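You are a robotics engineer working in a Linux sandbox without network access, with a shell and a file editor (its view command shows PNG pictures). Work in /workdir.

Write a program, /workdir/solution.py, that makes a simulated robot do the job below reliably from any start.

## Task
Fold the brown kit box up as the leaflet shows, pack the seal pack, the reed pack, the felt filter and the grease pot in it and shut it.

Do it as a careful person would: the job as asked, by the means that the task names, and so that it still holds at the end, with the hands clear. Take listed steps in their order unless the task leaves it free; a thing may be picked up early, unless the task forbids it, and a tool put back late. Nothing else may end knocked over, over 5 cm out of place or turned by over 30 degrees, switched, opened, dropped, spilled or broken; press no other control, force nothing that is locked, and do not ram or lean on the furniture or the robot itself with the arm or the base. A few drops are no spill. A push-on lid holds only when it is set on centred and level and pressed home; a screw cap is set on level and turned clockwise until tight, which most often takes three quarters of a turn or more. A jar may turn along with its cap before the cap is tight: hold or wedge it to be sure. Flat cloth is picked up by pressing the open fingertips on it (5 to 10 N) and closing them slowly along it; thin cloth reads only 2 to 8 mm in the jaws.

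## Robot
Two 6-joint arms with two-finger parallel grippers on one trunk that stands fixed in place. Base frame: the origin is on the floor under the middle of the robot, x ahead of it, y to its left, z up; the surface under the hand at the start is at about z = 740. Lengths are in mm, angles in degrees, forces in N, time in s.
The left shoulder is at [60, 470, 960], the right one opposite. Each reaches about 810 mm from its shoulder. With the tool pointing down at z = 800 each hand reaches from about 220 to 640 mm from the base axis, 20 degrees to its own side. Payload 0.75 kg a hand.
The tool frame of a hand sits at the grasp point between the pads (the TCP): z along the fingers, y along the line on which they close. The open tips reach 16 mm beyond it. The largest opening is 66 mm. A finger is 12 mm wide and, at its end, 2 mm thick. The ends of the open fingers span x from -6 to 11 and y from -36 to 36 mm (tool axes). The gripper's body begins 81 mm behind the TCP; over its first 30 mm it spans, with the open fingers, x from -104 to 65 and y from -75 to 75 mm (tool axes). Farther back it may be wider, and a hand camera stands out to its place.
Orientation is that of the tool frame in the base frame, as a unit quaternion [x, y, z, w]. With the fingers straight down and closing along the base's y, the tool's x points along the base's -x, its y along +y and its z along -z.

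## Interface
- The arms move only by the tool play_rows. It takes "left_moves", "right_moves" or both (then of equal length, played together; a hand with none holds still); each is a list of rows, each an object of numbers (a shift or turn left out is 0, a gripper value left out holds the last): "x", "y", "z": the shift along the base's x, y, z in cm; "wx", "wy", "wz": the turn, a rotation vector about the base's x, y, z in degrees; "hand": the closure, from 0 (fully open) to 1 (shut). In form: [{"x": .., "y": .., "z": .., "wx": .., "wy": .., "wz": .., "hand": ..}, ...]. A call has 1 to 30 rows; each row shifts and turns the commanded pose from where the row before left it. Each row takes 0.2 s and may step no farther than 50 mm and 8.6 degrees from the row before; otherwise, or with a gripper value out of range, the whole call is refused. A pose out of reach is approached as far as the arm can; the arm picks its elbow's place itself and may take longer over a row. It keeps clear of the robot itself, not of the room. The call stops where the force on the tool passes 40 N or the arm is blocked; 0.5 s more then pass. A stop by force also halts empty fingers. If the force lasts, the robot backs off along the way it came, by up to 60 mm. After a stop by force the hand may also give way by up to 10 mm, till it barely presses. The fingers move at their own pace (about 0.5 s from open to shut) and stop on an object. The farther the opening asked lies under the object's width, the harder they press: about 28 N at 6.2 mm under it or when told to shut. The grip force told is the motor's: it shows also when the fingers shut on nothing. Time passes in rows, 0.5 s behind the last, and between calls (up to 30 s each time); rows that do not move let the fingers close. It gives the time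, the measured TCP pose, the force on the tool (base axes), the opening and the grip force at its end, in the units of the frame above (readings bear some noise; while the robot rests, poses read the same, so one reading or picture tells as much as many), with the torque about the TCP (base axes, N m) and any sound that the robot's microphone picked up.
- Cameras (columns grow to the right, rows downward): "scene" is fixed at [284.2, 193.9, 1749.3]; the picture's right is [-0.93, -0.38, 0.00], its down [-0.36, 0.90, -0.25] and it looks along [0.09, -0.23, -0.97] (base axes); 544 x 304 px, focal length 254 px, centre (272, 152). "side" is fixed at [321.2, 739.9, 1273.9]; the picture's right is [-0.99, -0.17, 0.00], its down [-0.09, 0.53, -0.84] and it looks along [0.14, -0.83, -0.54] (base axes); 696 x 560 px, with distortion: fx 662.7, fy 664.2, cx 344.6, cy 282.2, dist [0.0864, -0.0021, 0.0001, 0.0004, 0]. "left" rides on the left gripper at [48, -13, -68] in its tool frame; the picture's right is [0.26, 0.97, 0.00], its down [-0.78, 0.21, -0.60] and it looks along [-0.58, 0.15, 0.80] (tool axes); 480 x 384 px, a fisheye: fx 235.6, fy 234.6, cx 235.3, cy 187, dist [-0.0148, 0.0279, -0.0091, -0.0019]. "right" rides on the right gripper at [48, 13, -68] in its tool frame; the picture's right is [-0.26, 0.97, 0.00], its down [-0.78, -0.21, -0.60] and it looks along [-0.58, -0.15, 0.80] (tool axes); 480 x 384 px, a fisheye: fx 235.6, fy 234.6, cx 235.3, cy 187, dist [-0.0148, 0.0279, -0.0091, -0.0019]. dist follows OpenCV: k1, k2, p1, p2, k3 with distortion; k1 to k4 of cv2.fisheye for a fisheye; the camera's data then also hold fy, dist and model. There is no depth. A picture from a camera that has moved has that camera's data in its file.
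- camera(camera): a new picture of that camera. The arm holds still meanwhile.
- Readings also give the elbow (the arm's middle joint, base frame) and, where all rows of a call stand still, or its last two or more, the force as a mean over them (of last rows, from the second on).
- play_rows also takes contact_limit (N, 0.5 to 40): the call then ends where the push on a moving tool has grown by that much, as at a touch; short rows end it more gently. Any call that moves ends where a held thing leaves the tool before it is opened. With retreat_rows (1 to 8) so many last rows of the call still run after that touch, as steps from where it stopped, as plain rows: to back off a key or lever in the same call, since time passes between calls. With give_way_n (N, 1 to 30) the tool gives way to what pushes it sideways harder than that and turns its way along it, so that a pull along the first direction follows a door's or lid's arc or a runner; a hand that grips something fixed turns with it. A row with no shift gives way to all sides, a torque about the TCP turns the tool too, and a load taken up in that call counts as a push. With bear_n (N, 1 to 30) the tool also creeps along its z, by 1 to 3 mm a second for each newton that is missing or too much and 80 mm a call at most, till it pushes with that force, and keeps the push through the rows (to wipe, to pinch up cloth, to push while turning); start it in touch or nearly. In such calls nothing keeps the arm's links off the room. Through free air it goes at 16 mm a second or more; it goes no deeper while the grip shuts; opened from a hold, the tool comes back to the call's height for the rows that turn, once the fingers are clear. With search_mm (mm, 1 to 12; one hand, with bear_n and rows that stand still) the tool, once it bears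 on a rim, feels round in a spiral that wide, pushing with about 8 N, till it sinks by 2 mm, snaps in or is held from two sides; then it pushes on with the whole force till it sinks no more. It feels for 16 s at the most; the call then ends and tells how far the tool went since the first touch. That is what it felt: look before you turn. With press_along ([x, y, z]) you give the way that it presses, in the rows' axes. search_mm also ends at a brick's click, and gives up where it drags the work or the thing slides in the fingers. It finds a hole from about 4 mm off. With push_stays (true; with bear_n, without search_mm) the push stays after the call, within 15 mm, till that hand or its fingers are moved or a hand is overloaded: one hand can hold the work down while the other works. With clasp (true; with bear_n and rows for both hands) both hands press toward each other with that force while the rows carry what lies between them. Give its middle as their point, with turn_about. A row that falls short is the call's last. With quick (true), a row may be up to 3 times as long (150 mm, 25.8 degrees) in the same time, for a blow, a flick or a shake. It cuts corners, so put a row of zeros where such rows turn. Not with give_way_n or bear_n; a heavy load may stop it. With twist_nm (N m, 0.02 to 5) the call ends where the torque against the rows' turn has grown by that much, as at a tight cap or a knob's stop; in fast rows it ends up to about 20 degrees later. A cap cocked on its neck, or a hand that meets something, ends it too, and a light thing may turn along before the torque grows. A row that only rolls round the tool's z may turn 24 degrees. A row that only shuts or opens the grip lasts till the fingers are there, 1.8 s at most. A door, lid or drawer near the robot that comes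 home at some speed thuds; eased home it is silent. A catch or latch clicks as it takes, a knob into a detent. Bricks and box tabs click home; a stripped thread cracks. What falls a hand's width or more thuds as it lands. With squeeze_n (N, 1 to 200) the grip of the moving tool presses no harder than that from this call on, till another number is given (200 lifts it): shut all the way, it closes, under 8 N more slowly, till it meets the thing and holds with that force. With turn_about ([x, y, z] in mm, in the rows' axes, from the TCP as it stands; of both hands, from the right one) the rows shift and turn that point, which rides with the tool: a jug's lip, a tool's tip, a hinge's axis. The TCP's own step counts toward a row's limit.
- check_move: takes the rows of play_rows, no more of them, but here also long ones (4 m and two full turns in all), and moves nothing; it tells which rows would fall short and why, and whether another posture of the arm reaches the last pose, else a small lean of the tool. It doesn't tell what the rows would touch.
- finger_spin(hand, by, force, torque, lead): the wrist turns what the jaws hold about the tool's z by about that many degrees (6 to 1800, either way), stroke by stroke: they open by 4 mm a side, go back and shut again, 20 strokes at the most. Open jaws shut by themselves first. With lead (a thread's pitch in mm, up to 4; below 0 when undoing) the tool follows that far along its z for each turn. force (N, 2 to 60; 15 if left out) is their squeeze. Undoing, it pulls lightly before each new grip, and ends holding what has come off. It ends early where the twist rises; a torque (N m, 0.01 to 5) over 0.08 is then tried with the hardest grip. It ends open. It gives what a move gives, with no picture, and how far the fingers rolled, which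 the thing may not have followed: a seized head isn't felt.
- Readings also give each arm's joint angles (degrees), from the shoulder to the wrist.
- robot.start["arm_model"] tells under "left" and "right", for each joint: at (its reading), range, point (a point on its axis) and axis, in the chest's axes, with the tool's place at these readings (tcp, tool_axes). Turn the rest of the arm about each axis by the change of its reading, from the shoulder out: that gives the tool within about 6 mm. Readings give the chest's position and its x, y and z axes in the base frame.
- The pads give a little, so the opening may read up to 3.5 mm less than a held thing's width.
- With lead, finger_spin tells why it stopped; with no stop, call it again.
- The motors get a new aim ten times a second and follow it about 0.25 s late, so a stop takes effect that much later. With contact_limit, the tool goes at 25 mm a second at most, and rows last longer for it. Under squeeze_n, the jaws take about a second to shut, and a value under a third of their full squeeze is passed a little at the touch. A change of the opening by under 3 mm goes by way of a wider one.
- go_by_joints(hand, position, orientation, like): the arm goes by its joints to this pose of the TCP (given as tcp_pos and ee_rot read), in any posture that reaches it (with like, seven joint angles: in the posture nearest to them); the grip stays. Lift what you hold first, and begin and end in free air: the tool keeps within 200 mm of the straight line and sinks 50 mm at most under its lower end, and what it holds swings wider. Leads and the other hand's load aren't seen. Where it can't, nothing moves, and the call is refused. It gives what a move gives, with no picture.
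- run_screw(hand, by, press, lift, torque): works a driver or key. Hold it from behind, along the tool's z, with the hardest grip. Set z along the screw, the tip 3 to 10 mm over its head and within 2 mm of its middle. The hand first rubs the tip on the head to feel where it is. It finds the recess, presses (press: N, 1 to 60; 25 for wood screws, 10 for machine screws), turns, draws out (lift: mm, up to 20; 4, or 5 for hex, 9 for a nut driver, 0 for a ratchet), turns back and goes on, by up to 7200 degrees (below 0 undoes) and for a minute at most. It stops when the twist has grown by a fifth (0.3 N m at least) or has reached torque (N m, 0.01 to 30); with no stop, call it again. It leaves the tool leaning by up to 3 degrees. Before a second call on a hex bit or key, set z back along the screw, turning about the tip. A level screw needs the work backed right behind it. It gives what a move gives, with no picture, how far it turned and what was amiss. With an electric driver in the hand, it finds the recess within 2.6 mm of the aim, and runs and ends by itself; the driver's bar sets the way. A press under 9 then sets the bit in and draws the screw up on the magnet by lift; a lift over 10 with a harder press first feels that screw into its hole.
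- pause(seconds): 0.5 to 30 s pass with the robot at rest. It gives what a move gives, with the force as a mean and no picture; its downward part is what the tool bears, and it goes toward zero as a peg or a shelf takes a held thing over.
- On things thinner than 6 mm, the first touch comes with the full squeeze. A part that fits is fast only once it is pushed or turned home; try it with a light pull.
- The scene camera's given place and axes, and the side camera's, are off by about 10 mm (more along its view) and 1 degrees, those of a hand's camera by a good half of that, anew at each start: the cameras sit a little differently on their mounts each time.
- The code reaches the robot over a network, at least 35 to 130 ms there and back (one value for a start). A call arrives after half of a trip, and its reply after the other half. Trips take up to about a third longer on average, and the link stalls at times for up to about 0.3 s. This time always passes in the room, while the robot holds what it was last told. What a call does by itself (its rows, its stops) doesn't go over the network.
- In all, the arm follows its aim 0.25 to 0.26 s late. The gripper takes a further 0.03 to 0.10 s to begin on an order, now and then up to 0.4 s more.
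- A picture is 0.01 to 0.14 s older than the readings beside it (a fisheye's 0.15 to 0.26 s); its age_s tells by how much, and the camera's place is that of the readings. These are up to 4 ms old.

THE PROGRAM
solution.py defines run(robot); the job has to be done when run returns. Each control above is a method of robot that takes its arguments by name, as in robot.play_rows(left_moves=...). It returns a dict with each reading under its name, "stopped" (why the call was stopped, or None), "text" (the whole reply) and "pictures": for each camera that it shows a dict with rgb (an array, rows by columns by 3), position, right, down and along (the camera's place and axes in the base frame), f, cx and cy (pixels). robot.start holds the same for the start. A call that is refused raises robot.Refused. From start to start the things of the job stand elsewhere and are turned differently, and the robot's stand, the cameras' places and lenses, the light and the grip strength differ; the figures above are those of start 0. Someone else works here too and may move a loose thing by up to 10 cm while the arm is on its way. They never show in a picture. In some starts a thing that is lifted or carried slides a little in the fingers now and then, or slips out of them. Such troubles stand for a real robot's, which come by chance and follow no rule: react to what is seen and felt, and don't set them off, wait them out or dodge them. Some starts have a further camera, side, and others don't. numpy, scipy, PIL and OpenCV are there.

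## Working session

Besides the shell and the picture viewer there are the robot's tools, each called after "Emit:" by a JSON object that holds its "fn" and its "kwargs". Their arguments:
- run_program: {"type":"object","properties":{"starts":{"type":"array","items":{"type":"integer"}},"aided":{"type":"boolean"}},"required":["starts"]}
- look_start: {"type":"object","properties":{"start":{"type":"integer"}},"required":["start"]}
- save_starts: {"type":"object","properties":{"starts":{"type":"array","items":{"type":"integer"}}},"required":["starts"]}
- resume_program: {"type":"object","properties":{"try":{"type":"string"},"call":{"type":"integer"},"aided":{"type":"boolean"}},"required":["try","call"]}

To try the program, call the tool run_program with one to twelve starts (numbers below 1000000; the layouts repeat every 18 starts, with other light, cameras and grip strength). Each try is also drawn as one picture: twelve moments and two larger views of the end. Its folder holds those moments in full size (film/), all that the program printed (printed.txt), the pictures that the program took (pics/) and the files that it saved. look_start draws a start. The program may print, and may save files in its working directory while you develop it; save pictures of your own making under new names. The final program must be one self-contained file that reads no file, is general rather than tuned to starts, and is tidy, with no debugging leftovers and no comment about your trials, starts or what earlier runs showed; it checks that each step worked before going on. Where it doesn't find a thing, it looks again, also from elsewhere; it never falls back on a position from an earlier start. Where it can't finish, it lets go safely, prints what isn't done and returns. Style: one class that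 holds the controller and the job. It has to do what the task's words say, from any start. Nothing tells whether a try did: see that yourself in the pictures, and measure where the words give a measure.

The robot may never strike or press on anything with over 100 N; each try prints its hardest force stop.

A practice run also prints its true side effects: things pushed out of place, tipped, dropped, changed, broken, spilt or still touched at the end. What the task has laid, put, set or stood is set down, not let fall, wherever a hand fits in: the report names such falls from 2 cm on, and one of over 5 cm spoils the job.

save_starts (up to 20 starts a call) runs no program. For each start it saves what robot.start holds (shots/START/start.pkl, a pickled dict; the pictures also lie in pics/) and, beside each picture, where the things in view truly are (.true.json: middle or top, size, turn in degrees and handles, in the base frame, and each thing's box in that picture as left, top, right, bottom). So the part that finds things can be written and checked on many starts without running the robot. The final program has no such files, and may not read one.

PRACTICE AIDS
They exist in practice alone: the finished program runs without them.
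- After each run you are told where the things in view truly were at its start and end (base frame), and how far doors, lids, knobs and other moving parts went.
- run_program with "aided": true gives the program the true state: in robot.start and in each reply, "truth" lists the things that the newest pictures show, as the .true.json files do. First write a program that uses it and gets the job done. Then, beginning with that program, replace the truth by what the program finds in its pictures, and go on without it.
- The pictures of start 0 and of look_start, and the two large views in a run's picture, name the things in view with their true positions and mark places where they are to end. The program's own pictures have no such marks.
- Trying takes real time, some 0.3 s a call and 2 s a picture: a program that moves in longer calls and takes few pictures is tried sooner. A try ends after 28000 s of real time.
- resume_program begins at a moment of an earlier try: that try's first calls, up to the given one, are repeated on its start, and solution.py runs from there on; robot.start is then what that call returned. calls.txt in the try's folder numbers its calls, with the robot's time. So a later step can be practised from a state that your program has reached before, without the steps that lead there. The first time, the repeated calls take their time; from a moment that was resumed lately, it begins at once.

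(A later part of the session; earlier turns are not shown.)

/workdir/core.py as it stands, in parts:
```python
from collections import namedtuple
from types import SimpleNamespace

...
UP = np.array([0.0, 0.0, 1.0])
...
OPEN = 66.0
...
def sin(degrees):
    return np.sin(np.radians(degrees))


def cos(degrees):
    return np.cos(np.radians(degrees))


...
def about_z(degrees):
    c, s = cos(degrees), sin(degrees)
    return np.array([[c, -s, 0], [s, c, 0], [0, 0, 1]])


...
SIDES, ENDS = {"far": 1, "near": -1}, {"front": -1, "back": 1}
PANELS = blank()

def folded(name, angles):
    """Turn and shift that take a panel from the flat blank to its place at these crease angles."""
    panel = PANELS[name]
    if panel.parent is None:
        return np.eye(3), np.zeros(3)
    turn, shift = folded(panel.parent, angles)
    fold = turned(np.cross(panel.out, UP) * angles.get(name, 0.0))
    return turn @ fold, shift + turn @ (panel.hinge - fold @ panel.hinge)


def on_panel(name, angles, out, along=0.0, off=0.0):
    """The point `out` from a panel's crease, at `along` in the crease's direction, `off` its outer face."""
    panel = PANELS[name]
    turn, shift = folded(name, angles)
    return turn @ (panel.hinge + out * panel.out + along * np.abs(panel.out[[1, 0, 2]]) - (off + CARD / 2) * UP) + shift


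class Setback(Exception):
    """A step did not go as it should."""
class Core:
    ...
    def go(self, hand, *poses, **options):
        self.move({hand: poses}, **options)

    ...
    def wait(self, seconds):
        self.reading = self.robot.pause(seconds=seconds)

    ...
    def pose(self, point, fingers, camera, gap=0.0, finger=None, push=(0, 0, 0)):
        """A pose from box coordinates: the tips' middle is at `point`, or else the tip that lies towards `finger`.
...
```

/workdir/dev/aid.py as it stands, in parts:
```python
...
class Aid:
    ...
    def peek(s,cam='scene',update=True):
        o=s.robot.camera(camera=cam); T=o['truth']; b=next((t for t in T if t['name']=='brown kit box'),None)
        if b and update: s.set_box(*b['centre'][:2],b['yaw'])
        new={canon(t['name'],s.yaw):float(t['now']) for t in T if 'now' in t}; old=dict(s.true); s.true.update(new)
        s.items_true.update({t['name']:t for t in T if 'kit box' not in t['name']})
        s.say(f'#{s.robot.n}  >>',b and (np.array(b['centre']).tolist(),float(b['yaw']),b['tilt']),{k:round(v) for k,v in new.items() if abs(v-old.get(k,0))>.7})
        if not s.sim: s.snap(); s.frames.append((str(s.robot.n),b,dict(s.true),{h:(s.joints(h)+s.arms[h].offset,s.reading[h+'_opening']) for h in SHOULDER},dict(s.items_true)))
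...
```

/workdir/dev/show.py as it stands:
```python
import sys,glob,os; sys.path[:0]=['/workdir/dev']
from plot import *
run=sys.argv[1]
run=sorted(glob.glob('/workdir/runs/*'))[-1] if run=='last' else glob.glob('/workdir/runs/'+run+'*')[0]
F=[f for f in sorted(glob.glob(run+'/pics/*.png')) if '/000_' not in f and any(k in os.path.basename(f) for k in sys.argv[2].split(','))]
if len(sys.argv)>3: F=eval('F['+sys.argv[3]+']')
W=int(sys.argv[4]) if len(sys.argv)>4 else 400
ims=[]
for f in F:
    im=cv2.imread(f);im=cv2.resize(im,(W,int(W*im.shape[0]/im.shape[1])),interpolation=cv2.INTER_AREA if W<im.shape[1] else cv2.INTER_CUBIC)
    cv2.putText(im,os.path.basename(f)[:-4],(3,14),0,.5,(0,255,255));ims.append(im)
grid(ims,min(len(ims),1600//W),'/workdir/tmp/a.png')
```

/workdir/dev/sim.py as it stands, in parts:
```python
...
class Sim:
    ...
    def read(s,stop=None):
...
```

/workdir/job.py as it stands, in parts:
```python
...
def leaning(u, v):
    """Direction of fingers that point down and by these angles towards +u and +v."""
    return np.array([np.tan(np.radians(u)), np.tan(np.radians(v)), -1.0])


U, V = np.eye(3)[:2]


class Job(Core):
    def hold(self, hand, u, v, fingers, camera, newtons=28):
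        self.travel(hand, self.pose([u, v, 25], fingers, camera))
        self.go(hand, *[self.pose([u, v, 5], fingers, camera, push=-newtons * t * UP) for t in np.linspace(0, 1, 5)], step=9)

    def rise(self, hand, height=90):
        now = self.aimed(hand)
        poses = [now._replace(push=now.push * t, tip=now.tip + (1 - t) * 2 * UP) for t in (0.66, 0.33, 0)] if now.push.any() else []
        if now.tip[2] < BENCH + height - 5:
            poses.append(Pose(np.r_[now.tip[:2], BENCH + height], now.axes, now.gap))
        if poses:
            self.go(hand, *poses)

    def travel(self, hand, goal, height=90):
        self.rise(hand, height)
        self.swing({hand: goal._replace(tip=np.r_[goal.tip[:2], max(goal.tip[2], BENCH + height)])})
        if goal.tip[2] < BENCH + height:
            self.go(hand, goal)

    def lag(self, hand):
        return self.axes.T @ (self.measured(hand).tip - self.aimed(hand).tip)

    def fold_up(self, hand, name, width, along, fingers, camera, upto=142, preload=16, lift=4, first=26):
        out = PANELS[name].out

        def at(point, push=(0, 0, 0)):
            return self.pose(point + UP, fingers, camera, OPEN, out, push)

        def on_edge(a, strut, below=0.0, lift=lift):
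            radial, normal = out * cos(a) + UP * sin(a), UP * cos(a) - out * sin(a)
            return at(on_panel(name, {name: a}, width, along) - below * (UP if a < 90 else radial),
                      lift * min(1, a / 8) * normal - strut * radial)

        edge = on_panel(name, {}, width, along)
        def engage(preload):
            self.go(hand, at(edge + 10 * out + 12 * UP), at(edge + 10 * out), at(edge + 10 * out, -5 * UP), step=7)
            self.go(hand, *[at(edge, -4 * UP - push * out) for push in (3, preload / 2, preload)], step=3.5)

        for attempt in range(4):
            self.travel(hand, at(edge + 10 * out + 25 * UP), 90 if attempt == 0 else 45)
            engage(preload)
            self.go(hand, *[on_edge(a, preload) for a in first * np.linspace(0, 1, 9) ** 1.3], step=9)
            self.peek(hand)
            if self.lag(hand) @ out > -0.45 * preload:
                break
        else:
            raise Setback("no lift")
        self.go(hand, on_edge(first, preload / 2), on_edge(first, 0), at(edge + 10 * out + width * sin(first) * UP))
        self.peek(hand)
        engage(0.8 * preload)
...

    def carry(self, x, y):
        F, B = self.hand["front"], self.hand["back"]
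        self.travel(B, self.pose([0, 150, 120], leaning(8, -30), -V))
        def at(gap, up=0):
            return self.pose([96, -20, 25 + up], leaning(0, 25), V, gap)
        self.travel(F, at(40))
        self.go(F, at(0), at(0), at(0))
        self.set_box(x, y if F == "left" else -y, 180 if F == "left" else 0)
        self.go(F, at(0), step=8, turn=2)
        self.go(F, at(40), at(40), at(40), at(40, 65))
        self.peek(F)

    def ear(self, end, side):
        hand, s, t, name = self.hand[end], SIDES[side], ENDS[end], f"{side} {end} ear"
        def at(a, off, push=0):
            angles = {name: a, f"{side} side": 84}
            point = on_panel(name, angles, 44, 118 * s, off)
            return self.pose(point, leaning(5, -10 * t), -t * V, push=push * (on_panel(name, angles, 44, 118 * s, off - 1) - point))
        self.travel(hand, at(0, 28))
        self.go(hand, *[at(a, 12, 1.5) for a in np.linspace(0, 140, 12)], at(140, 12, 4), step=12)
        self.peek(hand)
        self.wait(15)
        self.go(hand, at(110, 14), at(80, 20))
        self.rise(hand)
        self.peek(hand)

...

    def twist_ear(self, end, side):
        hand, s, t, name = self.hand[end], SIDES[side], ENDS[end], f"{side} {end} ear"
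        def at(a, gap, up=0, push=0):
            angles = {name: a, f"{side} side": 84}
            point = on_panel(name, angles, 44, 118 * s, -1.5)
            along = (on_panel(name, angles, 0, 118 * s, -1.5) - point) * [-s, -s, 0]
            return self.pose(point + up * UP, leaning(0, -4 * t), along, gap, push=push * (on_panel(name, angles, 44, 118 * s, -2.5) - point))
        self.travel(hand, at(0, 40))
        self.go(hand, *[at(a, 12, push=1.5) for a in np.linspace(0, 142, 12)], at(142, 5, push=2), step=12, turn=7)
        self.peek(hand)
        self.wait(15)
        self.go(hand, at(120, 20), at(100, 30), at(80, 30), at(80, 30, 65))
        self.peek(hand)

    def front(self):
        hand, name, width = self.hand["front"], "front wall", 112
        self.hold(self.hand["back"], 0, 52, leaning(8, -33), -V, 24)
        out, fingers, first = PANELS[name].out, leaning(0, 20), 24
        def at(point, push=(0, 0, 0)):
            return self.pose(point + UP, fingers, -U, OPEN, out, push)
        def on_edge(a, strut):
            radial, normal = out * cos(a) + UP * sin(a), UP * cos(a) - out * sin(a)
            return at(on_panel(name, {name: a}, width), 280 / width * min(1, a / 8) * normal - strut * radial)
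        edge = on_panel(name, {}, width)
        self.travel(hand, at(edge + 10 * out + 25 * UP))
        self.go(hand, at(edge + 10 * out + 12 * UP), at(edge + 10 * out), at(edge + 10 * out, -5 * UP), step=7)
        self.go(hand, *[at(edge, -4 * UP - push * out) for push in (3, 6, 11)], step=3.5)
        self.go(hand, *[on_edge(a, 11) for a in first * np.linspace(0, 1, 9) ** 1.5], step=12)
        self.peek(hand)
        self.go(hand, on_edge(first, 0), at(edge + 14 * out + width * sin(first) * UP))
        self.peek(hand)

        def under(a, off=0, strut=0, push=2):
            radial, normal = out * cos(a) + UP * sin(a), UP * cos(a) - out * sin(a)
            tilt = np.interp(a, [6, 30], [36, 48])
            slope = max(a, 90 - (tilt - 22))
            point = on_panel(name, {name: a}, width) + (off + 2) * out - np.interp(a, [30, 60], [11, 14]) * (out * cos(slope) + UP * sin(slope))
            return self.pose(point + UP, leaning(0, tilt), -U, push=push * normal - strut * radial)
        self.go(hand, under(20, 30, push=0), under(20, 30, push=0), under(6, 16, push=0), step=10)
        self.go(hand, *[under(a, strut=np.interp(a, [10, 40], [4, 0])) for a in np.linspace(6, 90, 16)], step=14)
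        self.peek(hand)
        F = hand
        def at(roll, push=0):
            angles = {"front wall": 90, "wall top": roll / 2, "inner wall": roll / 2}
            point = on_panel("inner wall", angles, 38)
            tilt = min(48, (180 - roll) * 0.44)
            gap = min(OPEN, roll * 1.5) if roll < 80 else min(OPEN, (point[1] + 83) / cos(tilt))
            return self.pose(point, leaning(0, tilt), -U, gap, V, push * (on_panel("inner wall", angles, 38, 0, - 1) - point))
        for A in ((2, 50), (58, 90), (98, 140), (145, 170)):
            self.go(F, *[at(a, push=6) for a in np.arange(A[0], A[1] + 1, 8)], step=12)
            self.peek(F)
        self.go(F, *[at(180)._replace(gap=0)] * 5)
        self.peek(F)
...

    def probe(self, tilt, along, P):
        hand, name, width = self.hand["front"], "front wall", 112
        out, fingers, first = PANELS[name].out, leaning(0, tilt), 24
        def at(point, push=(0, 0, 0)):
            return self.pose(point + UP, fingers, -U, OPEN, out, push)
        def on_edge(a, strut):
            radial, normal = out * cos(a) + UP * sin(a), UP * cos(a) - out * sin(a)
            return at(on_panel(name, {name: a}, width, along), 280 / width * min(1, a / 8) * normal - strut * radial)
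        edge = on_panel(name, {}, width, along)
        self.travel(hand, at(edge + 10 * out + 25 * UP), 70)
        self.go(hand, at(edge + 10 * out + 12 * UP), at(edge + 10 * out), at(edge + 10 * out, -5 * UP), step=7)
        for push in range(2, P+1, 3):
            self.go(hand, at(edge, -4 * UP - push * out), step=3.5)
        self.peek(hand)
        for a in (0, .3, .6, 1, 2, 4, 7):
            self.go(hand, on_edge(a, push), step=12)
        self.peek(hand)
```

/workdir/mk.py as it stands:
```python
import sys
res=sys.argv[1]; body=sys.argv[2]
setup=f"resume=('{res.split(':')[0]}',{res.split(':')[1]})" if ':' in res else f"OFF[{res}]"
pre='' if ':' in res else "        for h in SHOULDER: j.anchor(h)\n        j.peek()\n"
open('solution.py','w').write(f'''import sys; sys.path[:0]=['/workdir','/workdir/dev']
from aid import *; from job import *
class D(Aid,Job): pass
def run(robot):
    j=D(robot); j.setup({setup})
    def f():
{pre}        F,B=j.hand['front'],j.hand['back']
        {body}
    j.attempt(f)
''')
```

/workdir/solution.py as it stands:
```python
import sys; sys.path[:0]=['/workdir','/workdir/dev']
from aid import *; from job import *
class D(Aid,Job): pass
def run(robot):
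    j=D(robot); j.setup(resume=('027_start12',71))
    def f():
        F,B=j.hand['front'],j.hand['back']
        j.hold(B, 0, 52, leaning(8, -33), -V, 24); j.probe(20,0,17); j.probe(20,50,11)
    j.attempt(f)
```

```bash
cd /workdir && ./L | grep -v -e travel -e rise: ; python3 dev/show.py last left -4: 800
```

```text
#75 213s hold:15 B [ 0. 51.  6.] e [ 0.5 -1.3  1.4] f [-7.  6. 24.] g0
#78 220s probe:176 F [  -1. -173.    9.] e [-0.7 -0.8 -3.5] f [ 2. -1.  9.] g65
#79 222s probe:178 F [  -2. -163.    9.] e [-1.7 -0.1 -3.6] f [-9. -7.  5.] g66
#80 223s probe:178 F [  -1. -163.    9.] e [-1.  -0.2 -3.4] f [ -9. -10.   6.] g66
#81 224s probe:178 F [  -1. -162.    9.] e [-1.1  0.9 -3.7] f [ -9. -12.   6.] g66
#82 225s probe:178 F [  -1. -162.    9.] e [-0.7  0.2 -3.7] f [-12. -16.   8.] g66
#83 226s probe:178 F [  -0. -162.    9.] e [-0.   0.5 -3.3] f [-12. -19.  10.] g66
#84 227s probe:178 F [   0. -162.    9.] e [ 0.3  0.9 -3.6] f [-15. -23.  10.] g66
#85  >> ([449.0, 47.0, 741.0], -180.0, 0) {}
#86 228s probe:181 F [   1. -161.    9.] e [ 0.9  1.8 -3.4] f [ -9. -20.   7.] g66
#87 229s probe:181 F [   1. -161.    9.] e [ 1.3  1.1 -4. ] f [ -4. -17.  -2.] g66
#88 230s probe:181 F [   2. -161.   10.] e [ 1.9  1.5 -3.8] f [ -2. -17.  -7.] g66
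#89 231s probe:181 F [   2. -161.   10.] e [ 1.8  1.6 -3.8] f [  1. -15.  -8.] g66
#90 232s probe:181 F [   2. -161.   14.] e [ 2.4  1.9 -2.6] f [  5. -14.  -6.] g66
#91 233s probe:181 F [   2. -160.   19.] e [ 2.5  2.  -1.1] f [ -1. -16.  -6.] g66
#92 234s probe:181 F [   3. -158.   27.] e [3.1 4.1 1.4] f [ -1. -15.  -4.] g66
#93  >> ([450.0, 46.0, 741.0], 180.0, 0) {'inner wall': 9, 'wall top': 9, 'front wall': 1}
#97 241s probe:176 F [  49. -175.    9.] e [-0.7 -2.1 -3.5] f [4. 1. 6.] g65
#98 242s probe:178 F [  49. -165.    8.] e [-1.2 -2.8 -4.3] f [-13. -10.   4.] g66
#99 243s probe:178 F [  49. -165.    8.] e [-0.9 -2.6 -3.9] f [-11. -12.   6.] g66
#100 244s probe:178 F [  49. -165.    8.] e [-0.6 -2.5 -4.3] f [-14. -15.   5.] g66
#101 245s probe:178 F [  50. -165.    8.] e [-0.4 -2.3 -3.8] f [ -7. -15.   5.] g66
#102  >> ([451.0, 46.0, 741.0], 180.0, 0) {'inner wall': 0, 'wall top': 0}
#103 246s probe:181 F [  49. -165.    8.] e [-0.7 -2.  -4.5] f [-11. -17.   3.] g66
#104 247s probe:181 F [  50. -164.    8.] e [-0.1 -1.3 -4.4] f [ -2. -13.  -1.] g66
#105 248s probe:181 F [  50. -164.    9.] e [ 0.2 -1.1 -4.1] f [ -4. -13.  -6.] g66
#106 250s probe:181 F [  51. -164.   10.] e [ 0.8 -1.5 -4. ] f [ -5. -13.  -5.] g66
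#107 251s probe:181 F [  51. -164.   12.] e [ 1.3 -1.  -3.7] f [  3. -10.  -6.] g66
#108 252s probe:181 F [  53. -163.   17.] e [ 3.  -0.5 -3.2] f [  4. -10.  -5.] g66
#109 252s probe:181 F [  54. -161.   26.] e [3.7 1.1 0.3] f [ -1. -11.  -5.] g66
#110  >> ([452.0, 45.0, 741.0], 179.0, 0) {'inner wall': 6, 'wall top': 6, 'front wall': 3}
```

View /workdir/tmp/a.png

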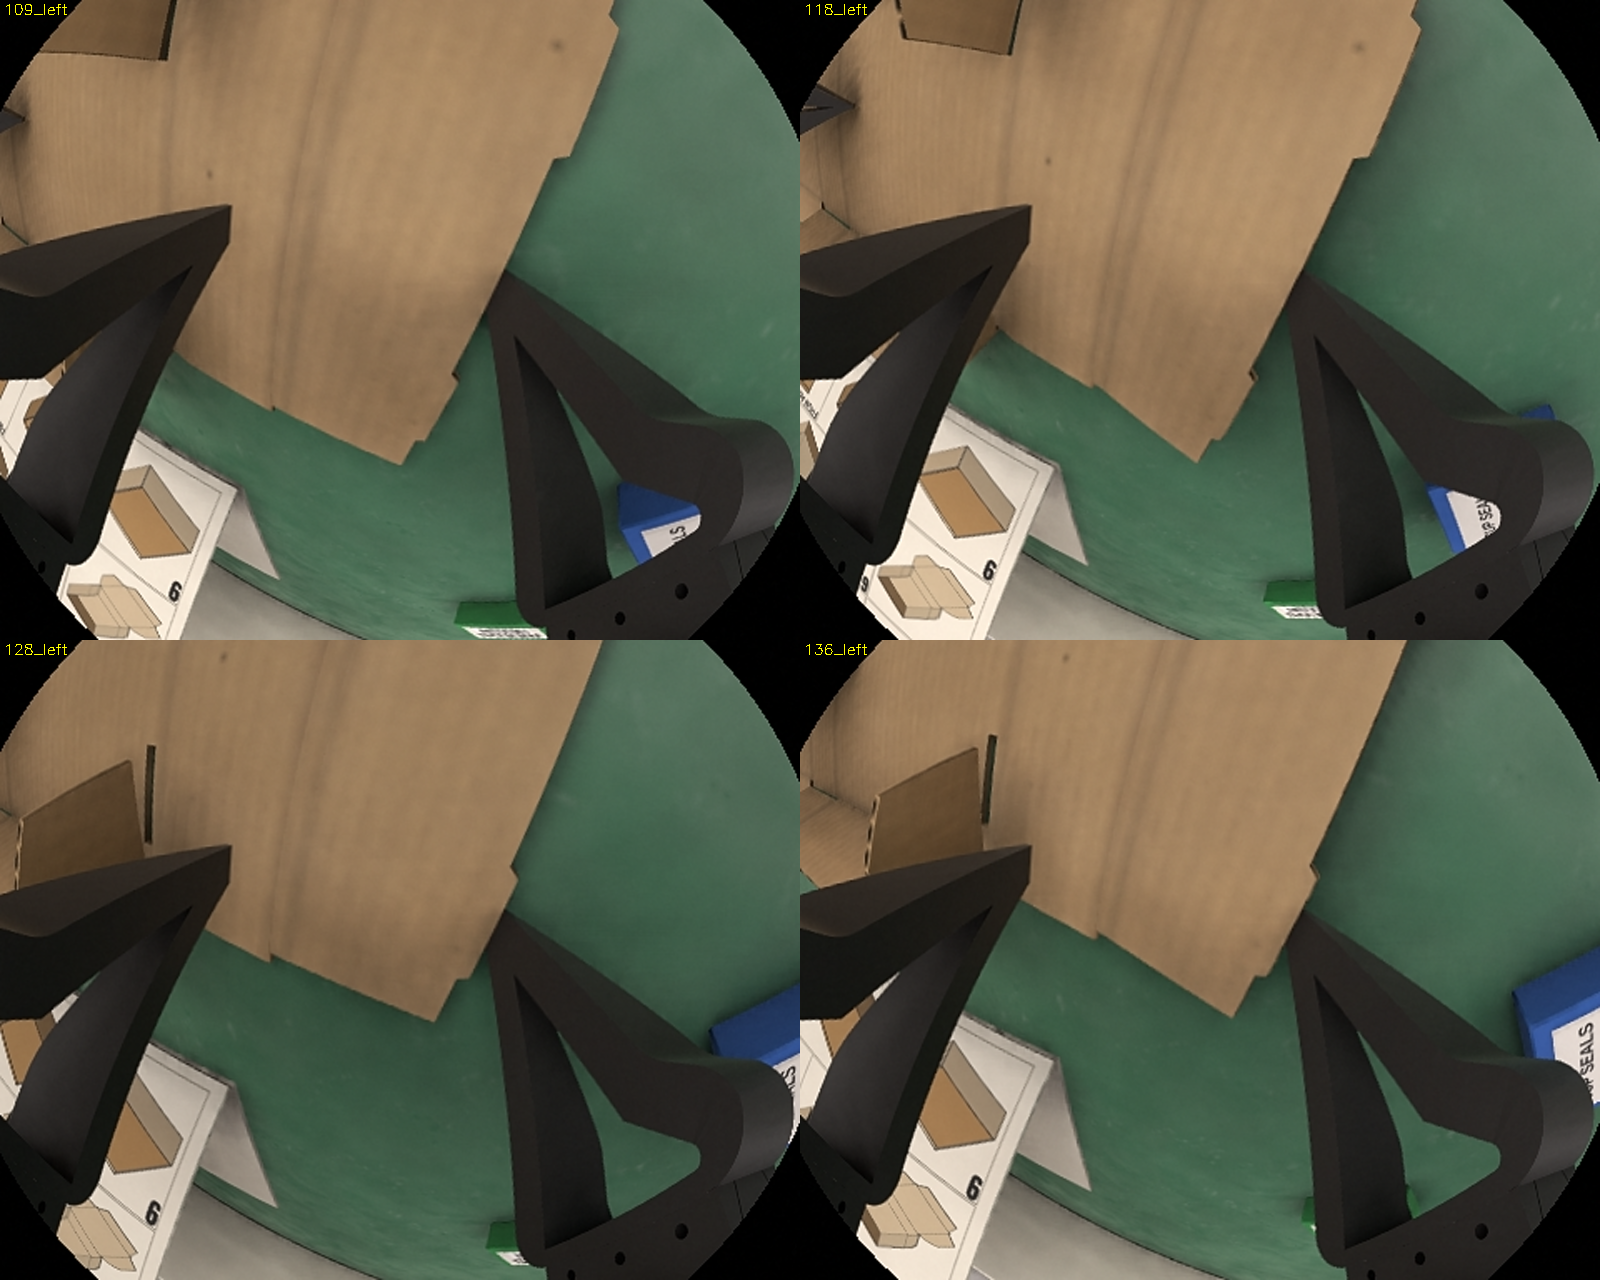

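```bash
cd /workdir && python3 - <<'E'
s=open('job.py').read()
s=s[:s.index("    def probe")]
s=s.replace('''self.go(hand, *[on_edge(a, 11) for a in first * np.linspace(0, 1, 9) ** 1.5], step=12)''','''self.go(hand, *[on_edge(a, np.interp(a, [3, 10], [11, 6])) for a in np.degrees(RISE / width) if a < first], step=12)''')
s=s.replace('''[on_edge(a, preload) for a in first * np.linspace(0, 1, 9) ** 1.3]''','''[on_edge(a, preload) for a in np.degrees(RISE / width) if a < first]''').replace("lift=4, first=26","lift=5, first=30")
s=s.replace("U, V = np.eye(3)[:2]","U, V = np.eye(3)[:2]\nRISE = np.cumsum(np.r_[0, [0.3] * 10, 0.6, 1, 1.5, 2, 2.5, [3] * 20])")
open('job.py','w').write(s)
E
python3 mk.py 027_start12:71 "j.front()"
```

```text
(no output)
```

Emit:
{"fn": "resume_program", "kwargs": {"try": "027_start12", "call": 71, "aided": true}}

```text
start 12: the program ran to its end; ended at 250 s after 29 calls; force stops 0; side effects: kit box is still touched; picture: runs/031_start12/film.png
truly, at the start (base frame, mm): brown kit box middle [409.0, -28.0, 741.0], turned -171.0 degrees; seal pack middle [495.0, 354.0, 750.0], turned -125.0 degrees; brown kit box inside top [409.0, -30.0, 743.0], turned -171.0 degrees; reed pack middle [653.0, 356.0, 749.0], turned -38.0 degrees; felt filter middle [459.0, -431.0, 750.0], turned 19.0 degrees; grease pot middle [387.0, -447.0, 750.0], turned -8.0 degrees; brown kit box inner wall middle [383.0, 137.0, 741.0], turned to -0.0 degrees (shut 90.0, open 0.0); brown kit box wall top middle [388.0, 108.0, 741.0], turned to -0.0 degrees (shut 90.0, open 0.0); brown kit box front wall middle [392.0, 79.0, 741.0], turned to -0.0 degrees (shut 90.0, open 0.0); brown kit box right front ear middle [276.0, 59.0,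 741.0], turned to -0.0 degrees (shut 90.0, open 0.0); brown kit box right back ear middle [309.0, -153.0, 741.0], turned to 0.0 degrees (shut 90.0, open 0.0); brown kit box right side middle [292.0, -47.0, 741.0], turned to 0.0 degrees (shut 90.0, open 0.0); brown kit box left front ear middle [509.0, 96.0, 741.0], turned to -0.0 degrees (shut 90.0, open 0.0); brown kit box right lid wing middle [337.0, -257.0, 741.0], turned to 0.0 degrees (shut 90.0, open 0.0); brown kit box back wall middle [426.0, -135.0, 741.0], turned to -0.0 degrees (shut 90.0, open 0.0); brown kit box lid middle [442.0, -237.0, 741.0], turned to 0.0 degrees (shut 90.0, open 0.0)
truly, at the end (base frame, mm): brown kit box middle [449.0, 48.0, 741.0], turned -180.0 degrees; seal pack middle [495.0, 354.0, 750.0], turned -125.0 degrees; brown kit box inside top [449.0, 46.0, 743.0], turned -180.0 degrees; reed pack middle [653.0, 356.0, 749.0], turned -38.0 degrees; felt filter middle [459.0, -431.0, 750.0], turned 19.0 degrees; grease pot middle [387.0, -447.0, 750.0], turned -8.0 degrees; brown kit box back wall middle [450.0, -61.0, 741.0], turned to 0.1 degrees (shut 90.0, open 0.0); brown kit box left front ear middle [517.0, 128.0, 774.0], turned to 85.9 degrees (shut 90.0, open 0.0); brown kit box right front ear middle [382.0, 129.0, 772.0], turned to 83.6 degrees (shut 90.0, open 0.0); brown kit box right back ear middle [354.0, -60.0, 768.0], turned to -0.4 degrees (shut 90.0, open 0.0); brown kit box left back ear middle [547.0, -59.0, 767.0], turned to -1.0 degrees (shut 90.0, open 0.0); brown kit box front wall middle [449.0, 156.0, 742.0], turned to 0.4 degrees (shut 90.0, open 0.0); brown kit box right side middle [354.0, 47.0, 768.0], turned to 81.5 degrees (shut 90.0, open 0.0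); brown kit box left side middle [546.0, 48.0, 768.0], turned to 77.9 degrees (shut 90.0, open 0.0); brown kit box wall top middle [448.0, 186.0, 742.0], turned to 0.8 degrees (shut 90.0, open 0.0); brown kit box inner wall middle [448.0, 215.0, 743.0], turned to 0.9 degrees (shut 90.0, open 0.0)
truly, parts that move: brown kit box inner wall turns from 90 (shut) to 0 (open) degrees: -0 at the start, -0 to 0.9 on the way, 0.9 at the end; brown kit box wall top turns from 90 (shut) to 0 (open) degrees: -0 at the start, -0 to 0.8 on the way, 0.8 at the end; brown kit box front wall turns from 90 (shut) to 0 (open) degrees: -0 at the start, -0 to 0.5 on the way, 0.4 at the end; brown kit box right front ear turns from 90 (shut) to 0 (open) degrees: -0 at the start, -0 to 83.6 on the way, 83.6 at the end; brown kit box right back ear turns from 90 (shut) to 0 (open) degrees: 0 at the start, -0.5 to 0 on the way, -0.4 at the end; brown kit box right side turns from 90 (shut) to 0 (open) degrees: 0 at the start, 0 to 81.5 on the way, 81.5 at the end; brown kit box left front ear turns from 90 (shut) to 0 (open) degrees: -0 at the start, -0 to 85.9 on the way, 85.9 at the end; brown kit box right lid wing turns from 90 (shut) to 0 (open) degrees: 0 at the start, 0 to 0 on the way, 0 at the end
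```

```bash
cd /workdir && ./L | grep -v -e travel -e rise: 
```

```text
#75 213s hold:16 B [ 1. 50.  7.] e [ 0.6 -2.1  2. ] f [-3.  4. 21.] g0
#78 220s front:135 F [  -1. -174.    9.] e [-0.6 -1.5 -3.5] f [ 4.  0. 13.] g65
#79 222s front:136 F [  -1. -162.    9.] e [-0.8  0.4 -3.8] f [-12. -16.   6.] g66
#80 228s front:137 F [  -1. -145.   58.] e [-1.   8.3  0.2] f [-2. -1. -6.] g66
#81  >> ([449.0, 47.0, 741.0], -180.0, 0) {'inner wall': 1, 'wall top': 1}
#82 230s front:139 F [  -1. -176.   55.] e [-1.4  0.  -2.4] f [10.  5. -4.] g66
#83  >> ([449.0, 47.0, 741.0], -180.0, 0) {}
#84 232s front:148 F [   0. -209.    0.] e [ 0.3 -0.2 -2. ] f [-8. -3.  3.] g0
#85 237s front:149 F [ -1. -82.  98.] e [-1.   3.3 -2.4] f [-9. -5.  2.] g0
#86  >> ([449.0, 47.0, 741.0], -180.0, 0) {}
#87 239s front:159 F [ -3. -68.  59.] e [-3.   4.2 -2.4] f [-7. -5.  4.] g63
#88  >> ([449.0, 47.0, 741.0], -180.0, 0) {}
#89 241s front:159 F [ -1. -59.  39.] e [-0.7  1.8 -3.3] f [-3. -4. -1.] g60
#90  >> ([449.0, 48.0, 741.0], -180.0, 0) {}
#91 243s front:159 F [  1. -71.  18.] e [ 1.3 -4.9 -6.3] f [-11.  -8.   2.] g36
#92  >> ([449.0, 48.0, 741.0], -180.0, 0) {}
#93 245s front:159 F [  3. -81.  13.] e [ 3.  -6.1 -4.6] f [-10.  -8.   2.] g17
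#94  >> ([449.0, 48.0, 741.0], -180.0, 0) {}
#95 247s front:161 F [  0. -77.  14.] e [ 0.2  1.4 -3. ] f [-8. -9.  2.] g0
#96  >> ([449.0, 48.0, 741.0], -180.0, 0) {}
#97 248s front:163 F [  1. -76.  14.] e [ 1.2  2.3 -3. ] f [-1. -1.  2.] g40
#99  >> ([449.0, 48.0, 741.0], -180.0, 0) {}
#100  >> ([449.0, 48.0, 741.0], -180.0, 0) {}
```

```bash
cd /workdir && python3 - <<'E'
s=open('job.py').read()
head=s[:s.index("    def fold_up")]
carry=s[s.index("    def carry"):s.index("    def ear(")]
tw=s[s.index("    def twist_ear"):s.index("    def front")]
s=head+'''    def at_edge(self, name, along, fingers, camera, angle=0.0, strut=0.0, lift=0.0, below=0.0, beyond=0.0):
        """Open jaws whose outer fingertip meets a panel's free edge, pushing along the panel and across it."""
        out = PANELS[name].out
        radial, normal = out * cos(angle) + UP * sin(angle), UP * cos(angle) - out * sin(angle)
        point = on_panel(name, {name: angle}, width(name), along) - below * (UP if angle < 90 else radial)
        return self.pose(point + beyond * out + UP, fingers, camera, OPEN, out, lift * normal - strut * radial)

    def engage(self, hand, at, preload):
        self.go(hand, at(below=-12, beyond=10), at(beyond=10), at(beyond=10, lift=-5), step=7)
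        self.go(hand, *[at(strut=strut, lift=-4) for strut in (3, preload / 2, preload)], step=3.5)

    def prise(self, hand, name, at, upto=30, preload=16):
        self.travel(hand, at(below=-25, beyond=10))
        for attempt in range(4):
            self.engage(hand, at, preload)
            self.go(hand, *[at(a, preload, min(5, a / 2)) for a in np.degrees(RISE / width(name)) if a < upto], step=9)
            self.peek(hand)
            caught = self.lag(hand) @ PANELS[name].out > -0.55 * preload
            self.go(hand, at(upto, preload / 2), at(upto), at(below=-width(name) * sin(upto), beyond=10))
            self.peek(hand)
            if caught:
                return
        raise Setback("no lift")

    def fold_up(self, hand, name, along, fingers, camera, upto=142):
        at = partial(self.at_edge, name, along, fingers, camera)
        self.prise(hand, name, at)
        self.engage(hand, at, 13)
        self.go(hand, *[at(a, np.interp(a, [30, 70], [13, 0]), 4, np.interp(a, [7, 50], [6, 12])) for a in np.linspace(7, 70, 12)], step=9)
        self.peek(hand)
        self.go(hand, *[at(a, 0, 4, 12) for a in np.linspace(70, upto, 8)], at(upto, 0, 9, 12), step=9)
        self.peek(hand)
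        self.wait(18)
        self.go(hand, at(0.8 * upto, below=12), at(0.55 * upto, below=10, beyond=4), at(0.55 * upto, below=-35, beyond=15), step=15)
        self.peek(hand)

    def side(self, side):
        F, B, s = self.hand["front"], self.hand["back"], SIDES[side]
        self.hold(B, 0, 0, leaning(8, -30), -V)
        self.fold_up(F, f"{side} side", -42, about_z(-6 * s) @ leaning(-7 * s, 30), about_z(-6 * s) @ V)

'''+carry+tw+'''    def front(self):
        hand, name = self.hand["front"], "front wall"
        self.hold(self.hand["back"], 0, 52, leaning(8, -33), -V, 28)
        self.prise(hand, "inner wall", partial(self.at_edge, "inner wall", 0, leaning(0, 10), -U), 45, 14)

        def under(a, off=0, strut=0, push=2):
            radial, normal = UP * sin(a) - V * cos(a), UP * cos(a) + V * sin(a)
            tilt = np.interp(a, [6, 20], [38, 48])
            slope = max(a, 90 - (tilt - 22))
            point = on_panel(name, {name: a}, 111) - (off + 2) * V - np.interp(a, [30, 60], [11, 14]) * (UP * sin(slope) - V * cos(slope))
            return self.pose(point + UP, leaning(0, tilt), -U, push=push * normal - strut * radial)
        self.go(hand, under(20, 30, push=0), under(20, 30, push=0), under(6, 16, push=0), under(6, 16, push=-3), step=10)
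        self.go(hand, *[under(a, strut=np.interp(a, [15, 45], [7, 0])) for a in np.linspace(6, 90, 16)], step=14)
        self.peek(hand)
        if self.true['front wall'] < 50: raise Setback('wall')
        F = hand
        def at(roll, push=0):
            angles = {"front wall": 90, "wall top": roll / 2, "inner wall": roll / 2}
            point = on_panel("inner wall", angles, 38)
            tilt = min(48, (180 - roll) * 0.44)
            gap = min(OPEN, roll * 1.5) if roll < 80 else min(OPEN, (point[1] + 83) / cos(tilt))
            return self.pose(point, leaning(0, tilt), -U, gap, V, push * (on_panel("inner wall", angles, 38, 0, - 1) - point))
        for A in ((2, 50), (58, 90), (98, 140), (145, 170)):
            self.go(F, *[at(a, push=6) for a in np.arange(A[0], A[1] + 1, 8)], step=12)
            self.peek(F)
        self.go(F, *[at(180)._replace(gap=0)] * 5)
        self.peek(F)
        self.go(F, *[at(180)._replace(gap=40)] * 3)
        self.rise(F)
        self.peek(F); self.peek('side')
'''
open('job.py','w').write(s)
s=open('core.py').read()
s=s.replace("from types","from functools import partial\nfrom types").replace("def folded(",'''def width(name):
    panel = PANELS[name]
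    return np.max((panel.outline - panel.hinge[:2]) @ panel.out[:2])


def folded(''')
open('core.py','w').write(s)
E
```

```text
(no output)
```

Emit:
{"fn": "resume_program", "kwargs": {"try": "027_start12", "call": 71, "aided": true}}

```text
start 12: the program ran to its end; ended at 244 s after 22 calls; force stops 0; side effects: kit box is still touched; kit box front is still touched; kit box inner is still touched; picture: runs/032_start12/film.png
truly, at the start (base frame, mm): brown kit box middle [409.0, -28.0, 741.0], turned -171.0 degrees; seal pack middle [495.0, 354.0, 750.0], turned -125.0 degrees; brown kit box inside top [409.0, -30.0, 743.0], turned -171.0 degrees; reed pack middle [653.0, 356.0, 749.0], turned -38.0 degrees; felt filter middle [459.0, -431.0, 750.0], turned 19.0 degrees; grease pot middle [387.0, -447.0, 750.0], turned -8.0 degrees; brown kit box inner wall middle [383.0, 137.0, 741.0], turned to -0.0 degrees (shut 90.0, open 0.0); brown kit box wall top middle [388.0, 108.0, 741.0], turned to -0.0 degrees (shut 90.0, open 0.0); brown kit box front wall middle [392.0, 79.0, 741.0], turned to -0.0 degrees (shut 90.0, open 0.0); brown kit box right front ear middle [276.0, 59.0, 741.0], turned to -0.0 degrees (shut 90.0, open 0.0); brown kit box right back ear middle [309.0, -153.0, 741.0], turned to 0.0 degrees (shut 90.0, open 0.0); brown kit box right side middle [292.0, -47.0, 741.0], turned to 0.0 degrees (shut 90.0, open 0.0); brown kit box left front ear middle [509.0, 96.0, 741.0], turned to -0.0 degrees (shut 90.0, open 0.0); brown kit box right lid wing middle [337.0, -257.0, 741.0], turned to 0.0 degrees (shut 90.0, open 0.0); brown kit box back wall middle [426.0, -135.0, 741.0], turned to -0.0 degrees (shut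 90.0, open 0.0); brown kit box lid middle [442.0, -237.0, 741.0], turned to 0.0 degrees (shut 90.0, open 0.0)
truly, at the end (base frame, mm): brown kit box middle [450.0, 47.0, 741.0], turned 180.0 degrees; seal pack middle [495.0, 354.0, 750.0], turned -125.0 degrees; brown kit box inside top [450.0, 45.0, 743.0], turned 180.0 degrees; reed pack middle [653.0, 356.0, 749.0], turned -38.0 degrees; felt filter middle [459.0, -431.0, 750.0], turned 19.0 degrees; grease pot middle [387.0, -447.0, 750.0], turned -8.0 degrees; brown kit box front wall middle [450.0, 135.0, 767.0], turned to 75.3 degrees (shut 90.0, open 0.0); brown kit box wall top middle [450.0, 141.0, 796.0], turned to 22.1 degrees (shut 90.0, open 0.0); brown kit box inner wall middle [450.0, 133.0, 824.0], turned to 10.5 degrees (shut 90.0, open 0.0); brown kit box back wall middle [450.0, -61.0, 742.0], turned to 0.3 degrees (shut 90.0, open 0.0); brown kit box left front ear middle [519.0, 127.0, 774.0], turned to 86.0 degrees (shut 90.0, open 0.0); brown kit box right front ear middle [384.0, 127.0, 772.0], turned to 86.3 degrees (shut 90.0, open 0.0); brown kit box right back ear middle [354.0, -60.0, 768.0], turned to -0.4 degrees (shut 90.0, open 0.0); brown kit box left back ear middle [547.0, -61.0, 767.0], turned to -1.0 degrees (shut 90.0, open 0.0); brown kit box right side middle [354.0, 47.0, 768.0], turned to 80.6 degrees (shut 90.0, open 0.0); brown kit box left side middle [547.0, 47.0, 768.0], turned to 77.8 degrees (shut 90.0, open 0.0)
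truly, parts that move: brown kit box inner wall turns from 90 (shut) to 0 (open) degrees: -0 at the start, -0 to 16.2 on the way, 10.5 at the end; brown kit box wall top turns from 90 (shut) to 0 (open) degrees: -0 at the start, -0 to 28.7 on the way, 22.1 at the end; brown kit box front wall turns from 90 (shut) to 0 (open) degrees: -0 at the start, -0.1 to 89.1 on the way, 75.3 at the end; brown kit box right front ear turns from 90 (shut) to 0 (open) degrees: -0 at the start, -0 to 89.4 on the way, 86.3 at the end; brown kit box right back ear turns from 90 (shut) to 0 (open) degrees: 0 at the start, -0.5 to 0 on the way, -0.4 at the end; brown kit box right side turns from 90 (shut) to 0 (open) degrees: 0 at the start, 0 to 81.5 on the way, 80.6 at the end; brown kit box left front ear turns from 90 (shut) to 0 (open) degrees: -0 at the start, -0 to 89.6 on the way, 86 at the end; brown kit box right lid wing turns from 90 (shut) to 0 (open) degrees: 0 at the start, 0 to 0 on the way, 0 at the end
```

```bash
cd /workdir && ./L | grep -v -e travel -e rise: 
```

```text
#75 213s hold:16 B [ 0. 50.  7.] e [ 0.3 -1.9  1.8] f [-4.  4. 26.] g0
#78 219s engage:43 F [  -1. -172.    3.] e [-1.2 -0.8 -3.8] f [ 4.  1. 10.] g65
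#79 221s engage:44 F [  -1. -160.    3.] e [-1.5  0.8 -4.1] f [ -9. -18.   2.] g66
#81  >> ([450.0, 47.0, 741.0], 180.0, 0) {'inner wall': 16, 'wall top': 29}
#83  >> ([450.0, 47.0, 741.0], 180.0, 0) {'inner wall': 2, 'wall top': 9}
#84 232s front:113 F [   1. -208.   -1.] e [ 0.9 -0.6 -3.2] f [-6. -2.  4.] g0
#85 236s front:114 F [  2. -83.  98.] e [ 1.8  1.9 -1.8] f [-8. -6.  5.] g0
#86  >> ([450.0, 47.0, 741.0], 180.0, 0) {'inner wall': 9, 'wall top': 21, 'front wall': 76, 'near front ear': 87}
#87 239s front:125 F [ -0. -63.  73.] e [-0.   9.2 11.7] f [-12.  -7.  17.] g62
#88  >> ([450.0, 47.0, 741.0], 180.0, 0) {'inner wall': 3, 'wall top': 11, 'front wall': 89, 'far front ear': 90, 'near front ear': 89}
#89 240s front:125 F [  3. -65.  36.] e [ 2.6 -3.8 -6.5] f [-3. -7. -1.] g59
#90  >> ([450.0, 47.0, 741.0], 180.0, 0) {'wall top': 11, 'front wall': 78, 'far front ear': 86, 'near front ear': 87}
#91 242s front:125 F [  3. -72.  19.] e [ 2.9 -5.9 -4.8] f [-9. -9.  4.] g36
#92  >> ([450.0, 47.0, 741.0], 180.0, 0) {'wall top': 17, 'inner wall': 7}
  range left [-42.9  41.2  76.  -14.4  43.1 -37.1] [-39.1  45.1  84.6   2.3  54.  -21.9]
#93 244s front:125 F [  3. -81.  17.] e [0. 0. 0.] f [8. 7. 4.] g17
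  ** ['stopped in row 5 (left hand): the held thing left the tool; the commanded pose is now the measured one']
Traceback (most recent call last):
  File "/workdir/core.py", line 238, in move
    self.play(tracks, **options)
    ~~~~~~~~~^^^^^^^^^^^^^^^^^^^
  File "/workdir/dev/aid.py", line 31, in play
    try: super().play(tracks,**o)
         ~~~~~~~~~~~~^^^^^^^^^^^^
  File "/workdir/core.py", line 223, in play
    raise Setback(f"a move was stopped: {self.reading['stopped']}")
core.Setback: a move was stopped: stopped in row 5 (left hand): the held thing left the tool; the commanded pose is now the measured one
```

```bash
cd /workdir && python3 - <<'E'
s=open('job.py').read()
s=s.replace("np.interp(a, [30, 60], [11, 14])","np.interp(a, [30, 75], [11, 24])")
s=s.replace('''point = on_panel("inner wall", angles, 38)''','''reach = np.interp(roll, [40, 120], [28, 36])
            point = on_panel("inner wall", angles, reach)''').replace('''angles, 38, 0, - 1)''','''angles, reach, 0, - 1)''').replace("min(OPEN, roll * 1.5) if roll < 80 else min(OPEN, (point[1] + 83) / cos(tilt))","min(max(0, roll - 20) * 0.7, (point[1] + 84) / cos(tilt))")
open('job.py','w').write(s)
E
```

```text
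(no output)
```

Emit:
{"fn": "resume_program", "kwargs": {"try": "027_start12", "call": 71, "aided": true}}

```text
start 12: the program ran to its end; ended at 250 s after 29 calls; force stops 0; side effects: kit box is still touched; kit box inner is still touched; picture: runs/033_start12/film.png
truly, at the start (base frame, mm): brown kit box middle [409.0, -28.0, 741.0], turned -171.0 degrees; seal pack middle [495.0, 354.0, 750.0], turned -125.0 degrees; brown kit box inside top [409.0, -30.0, 743.0], turned -171.0 degrees; reed pack middle [653.0, 356.0, 749.0], turned -38.0 degrees; felt filter middle [459.0, -431.0, 750.0], turned 19.0 degrees; grease pot middle [387.0, -447.0, 750.0], turned -8.0 degrees; brown kit box inner wall middle [383.0, 137.0, 741.0], turned to -0.0 degrees (shut 90.0, open 0.0); brown kit box wall top middle [388.0, 108.0, 741.0], turned to -0.0 degrees (shut 90.0, open 0.0); brown kit box front wall middle [392.0, 79.0, 741.0], turned to -0.0 degrees (shut 90.0, open 0.0); brown kit box right front ear middle [276.0, 59.0, 741.0], turned to -0.0 degrees (shut 90.0, open 0.0); brown kit box right back ear middle [309.0, -153.0, 741.0], turned to 0.0 degrees (shut 90.0, open 0.0); brown kit box right side middle [292.0, -47.0, 741.0], turned to 0.0 degrees (shut 90.0, open 0.0); brown kit box left front ear middle [509.0, 96.0, 741.0], turned to -0.0 degrees (shut 90.0, open 0.0); brown kit box right lid wing middle [337.0, -257.0, 741.0], turned to 0.0 degrees (shut 90.0, open 0.0); brown kit box back wall middle [426.0, -135.0, 741.0], turned to -0.0 degrees (shut 90.0, open 0.0); brown kit box lid middle [442.0, -237.0, 741.0], turned to 0.0 degrees (shut 90.0, open 0.0)
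truly, at the end (base frame, mm): brown kit box middle [450.0, 47.0, 741.0], turned 180.0 degrees; seal pack middle [495.0, 354.0, 750.0], turned -125.0 degrees; brown kit box inside top [450.0, 45.0, 743.0], turned 180.0 degrees; reed pack middle [653.0, 356.0, 749.0], turned -38.0 degrees; felt filter middle [459.0, -431.0, 750.0], turned 19.0 degrees; grease pot middle [387.0, -447.0, 750.0], turned -8.0 degrees; brown kit box inner wall middle [451.0, 150.0, 815.0], turned to 2.5 degrees (shut 90.0, open 0.0); brown kit box back wall middle [450.0, -62.0, 742.0], turned to 0.3 degrees (shut 90.0, open 0.0); brown kit box wall top middle [451.0, 159.0, 787.0], turned to 54.7 degrees (shut 90.0, open 0.0); brown kit box front wall middle [451.0, 145.0, 763.0], turned to 52.5 degrees (shut 90.0, open 0.0); brown kit box left front ear middle [517.0, 127.0, 772.0], turned to 86.0 degrees (shut 90.0, open 0.0); brown kit box right front ear middle [386.0, 128.0, 771.0], turned to 83.7 degrees (shut 90.0, open 0.0); brown kit box right back ear middle [355.0, -60.0, 768.0], turned to -0.4 degrees (shut 90.0, open 0.0); brown kit box left back ear middle [545.0, -61.0, 768.0], turned to -1.0 degrees (shut 90.0, open 0.0); brown kit box right side middle [356.0, 47.0, 768.0], turned to 84.7 degrees (shut 90.0, open 0.0); brown kit box left side middle [546.0, 46.0, 768.0], turned to 81.7 degrees (shut 90.0, open 0.0)
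truly, parts that move: brown kit box inner wall turns from 90 (shut) to 0 (open) degrees: -0 at the start, -0 to 15.3 on the way, 2.5 at the end; brown kit box wall top turns from 90 (shut) to 0 (open) degrees: -0 at the start, -0 to 96.3 on the way, 54.7 at the end; brown kit box front wall turns from 90 (shut) to 0 (open) degrees: -0 at the start, -0 to 93 on the way, 52.5 at the end; brown kit box right front ear turns from 90 (shut) to 0 (open) degrees: -0 at the start, -0 to 113.6 on the way, 83.7 at the end; brown kit box right back ear turns from 90 (shut) to 0 (open) degrees: 0 at the start, -0.5 to 0 on the way, -0.4 at the end; brown kit box right side turns from 90 (shut) to 0 (open) degrees: 0 at the start, 0 to 91.1 on the way, 84.7 at the end; brown kit box left front ear turns from 90 (shut) to 0 (open) degrees: -0 at the start, -0 to 114.1 on the way, 86 at the end; brown kit box right lid wing turns from 90 (shut) to 0 (open) degrees: 0 at the start, 0 to 0 on the way, 0 at the end
```

```bash
cd /workdir && ./L | grep -v -e travel -e ' rise:' -e engage 
```

```text
#75 213s hold:16 B [ 1. 50.  7.] e [ 1.3 -2.3  2.2] f [-1.  1. 22.] g0
#80 227s prise:50 F [   2. -144.   43.] e [ 1.8  3.2 -1.2] f [ -1. -12.  -1.] g66
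#81  >> ([450.0, 47.0, 741.0], 180.0, 0) {'inner wall': 15, 'wall top': 29}
#82 229s prise:53 F [  -1. -172.   40.] e [-0.5 -0.8 -3.7] f [10.  5. -3.] g66
#83  >> ([450.0, 47.0, 741.0], 180.0, 0) {'inner wall': 1, 'wall top': 9}
#84 232s front:113 F [   1. -208.   -1.] e [ 0.6 -0.8 -3.3] f [-8. -2.  4.] g0
#85 236s front:114 F [  2. -83.  88.] e [ 2.  2. -2.] f [-5. -5.  4.] g0
#86  >> ([450.0, 47.0, 741.0], 180.0, 0) {'inner wall': 9, 'wall top': 23, 'front wall': 77, 'near front ear': 87}
#87 239s front:126 F [  0. -59.  77.] e [0.4 5.3 4. ] f [-8. -7. 10.] g20
#88  >> ([450.0, 47.0, 741.0], 180.0, 0) {'inner wall': 11, 'wall top': 28, 'front wall': 93, 'far front ear': 102, 'near front ear': 106}
#89 240s front:126 F [  2. -47.  72.] e [ 2.3 16.1 26.5] f [-13.  -8.  33.] g46
#90  >> ([450.0, 47.0, 741.0], 180.0, 0) {'inner wall': 8, 'wall top': 67, 'far front ear': 113, 'near front ear': 113, 'far side': 82, 'near side': 82}
#91 243s front:126 F [  3. -48.  60.] e [ 2.6 18.8 34.9] f [-18.  -6.  29.] g34
#92  >> ([450.0, 47.0, 741.0], 180.0, 0) {'wall top': 76, 'front wall': 92, 'far front ear': 114, 'near front ear': 114, 'far side': 85, 'near side': 85}
#93 244s front:126 F [  3. -58.  52.] e [ 3.  17.6 32.6] f [-17.  -5.  27.] g16
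#94  >> ([450.0, 47.0, 741.0], 180.0, 0) {'inner wall': 5, 'wall top': 92, 'front wall': 89, 'far front ear': 112, 'near front ear': 108, 'far side': 91, 'near side': 91}
#95 246s front:128 F [  4. -63.  51.] e [ 4.5 15.3 32.3] f [-16. -12.  28.] g0
#96  >> ([450.0, 47.0, 741.0], 180.0, 0) {'inner wall': 4, 'front wall': 90, 'far front ear': 114, 'near front ear': 106}
#97 248s front:130 F [  5. -57.  53.] e [ 4.5 22.1 34. ] f [-9. -2. 24.] g39
#99  >> ([450.0, 47.0, 741.0], 180.0, 0) {'inner wall': 2, 'wall top': 55, 'front wall': 53, 'far front ear': 86, 'near front ear': 84, 'near side': 85, 'far side': 82}
#100  >> ([450.0, 47.0, 741.0], 180.0, 0) {}
```

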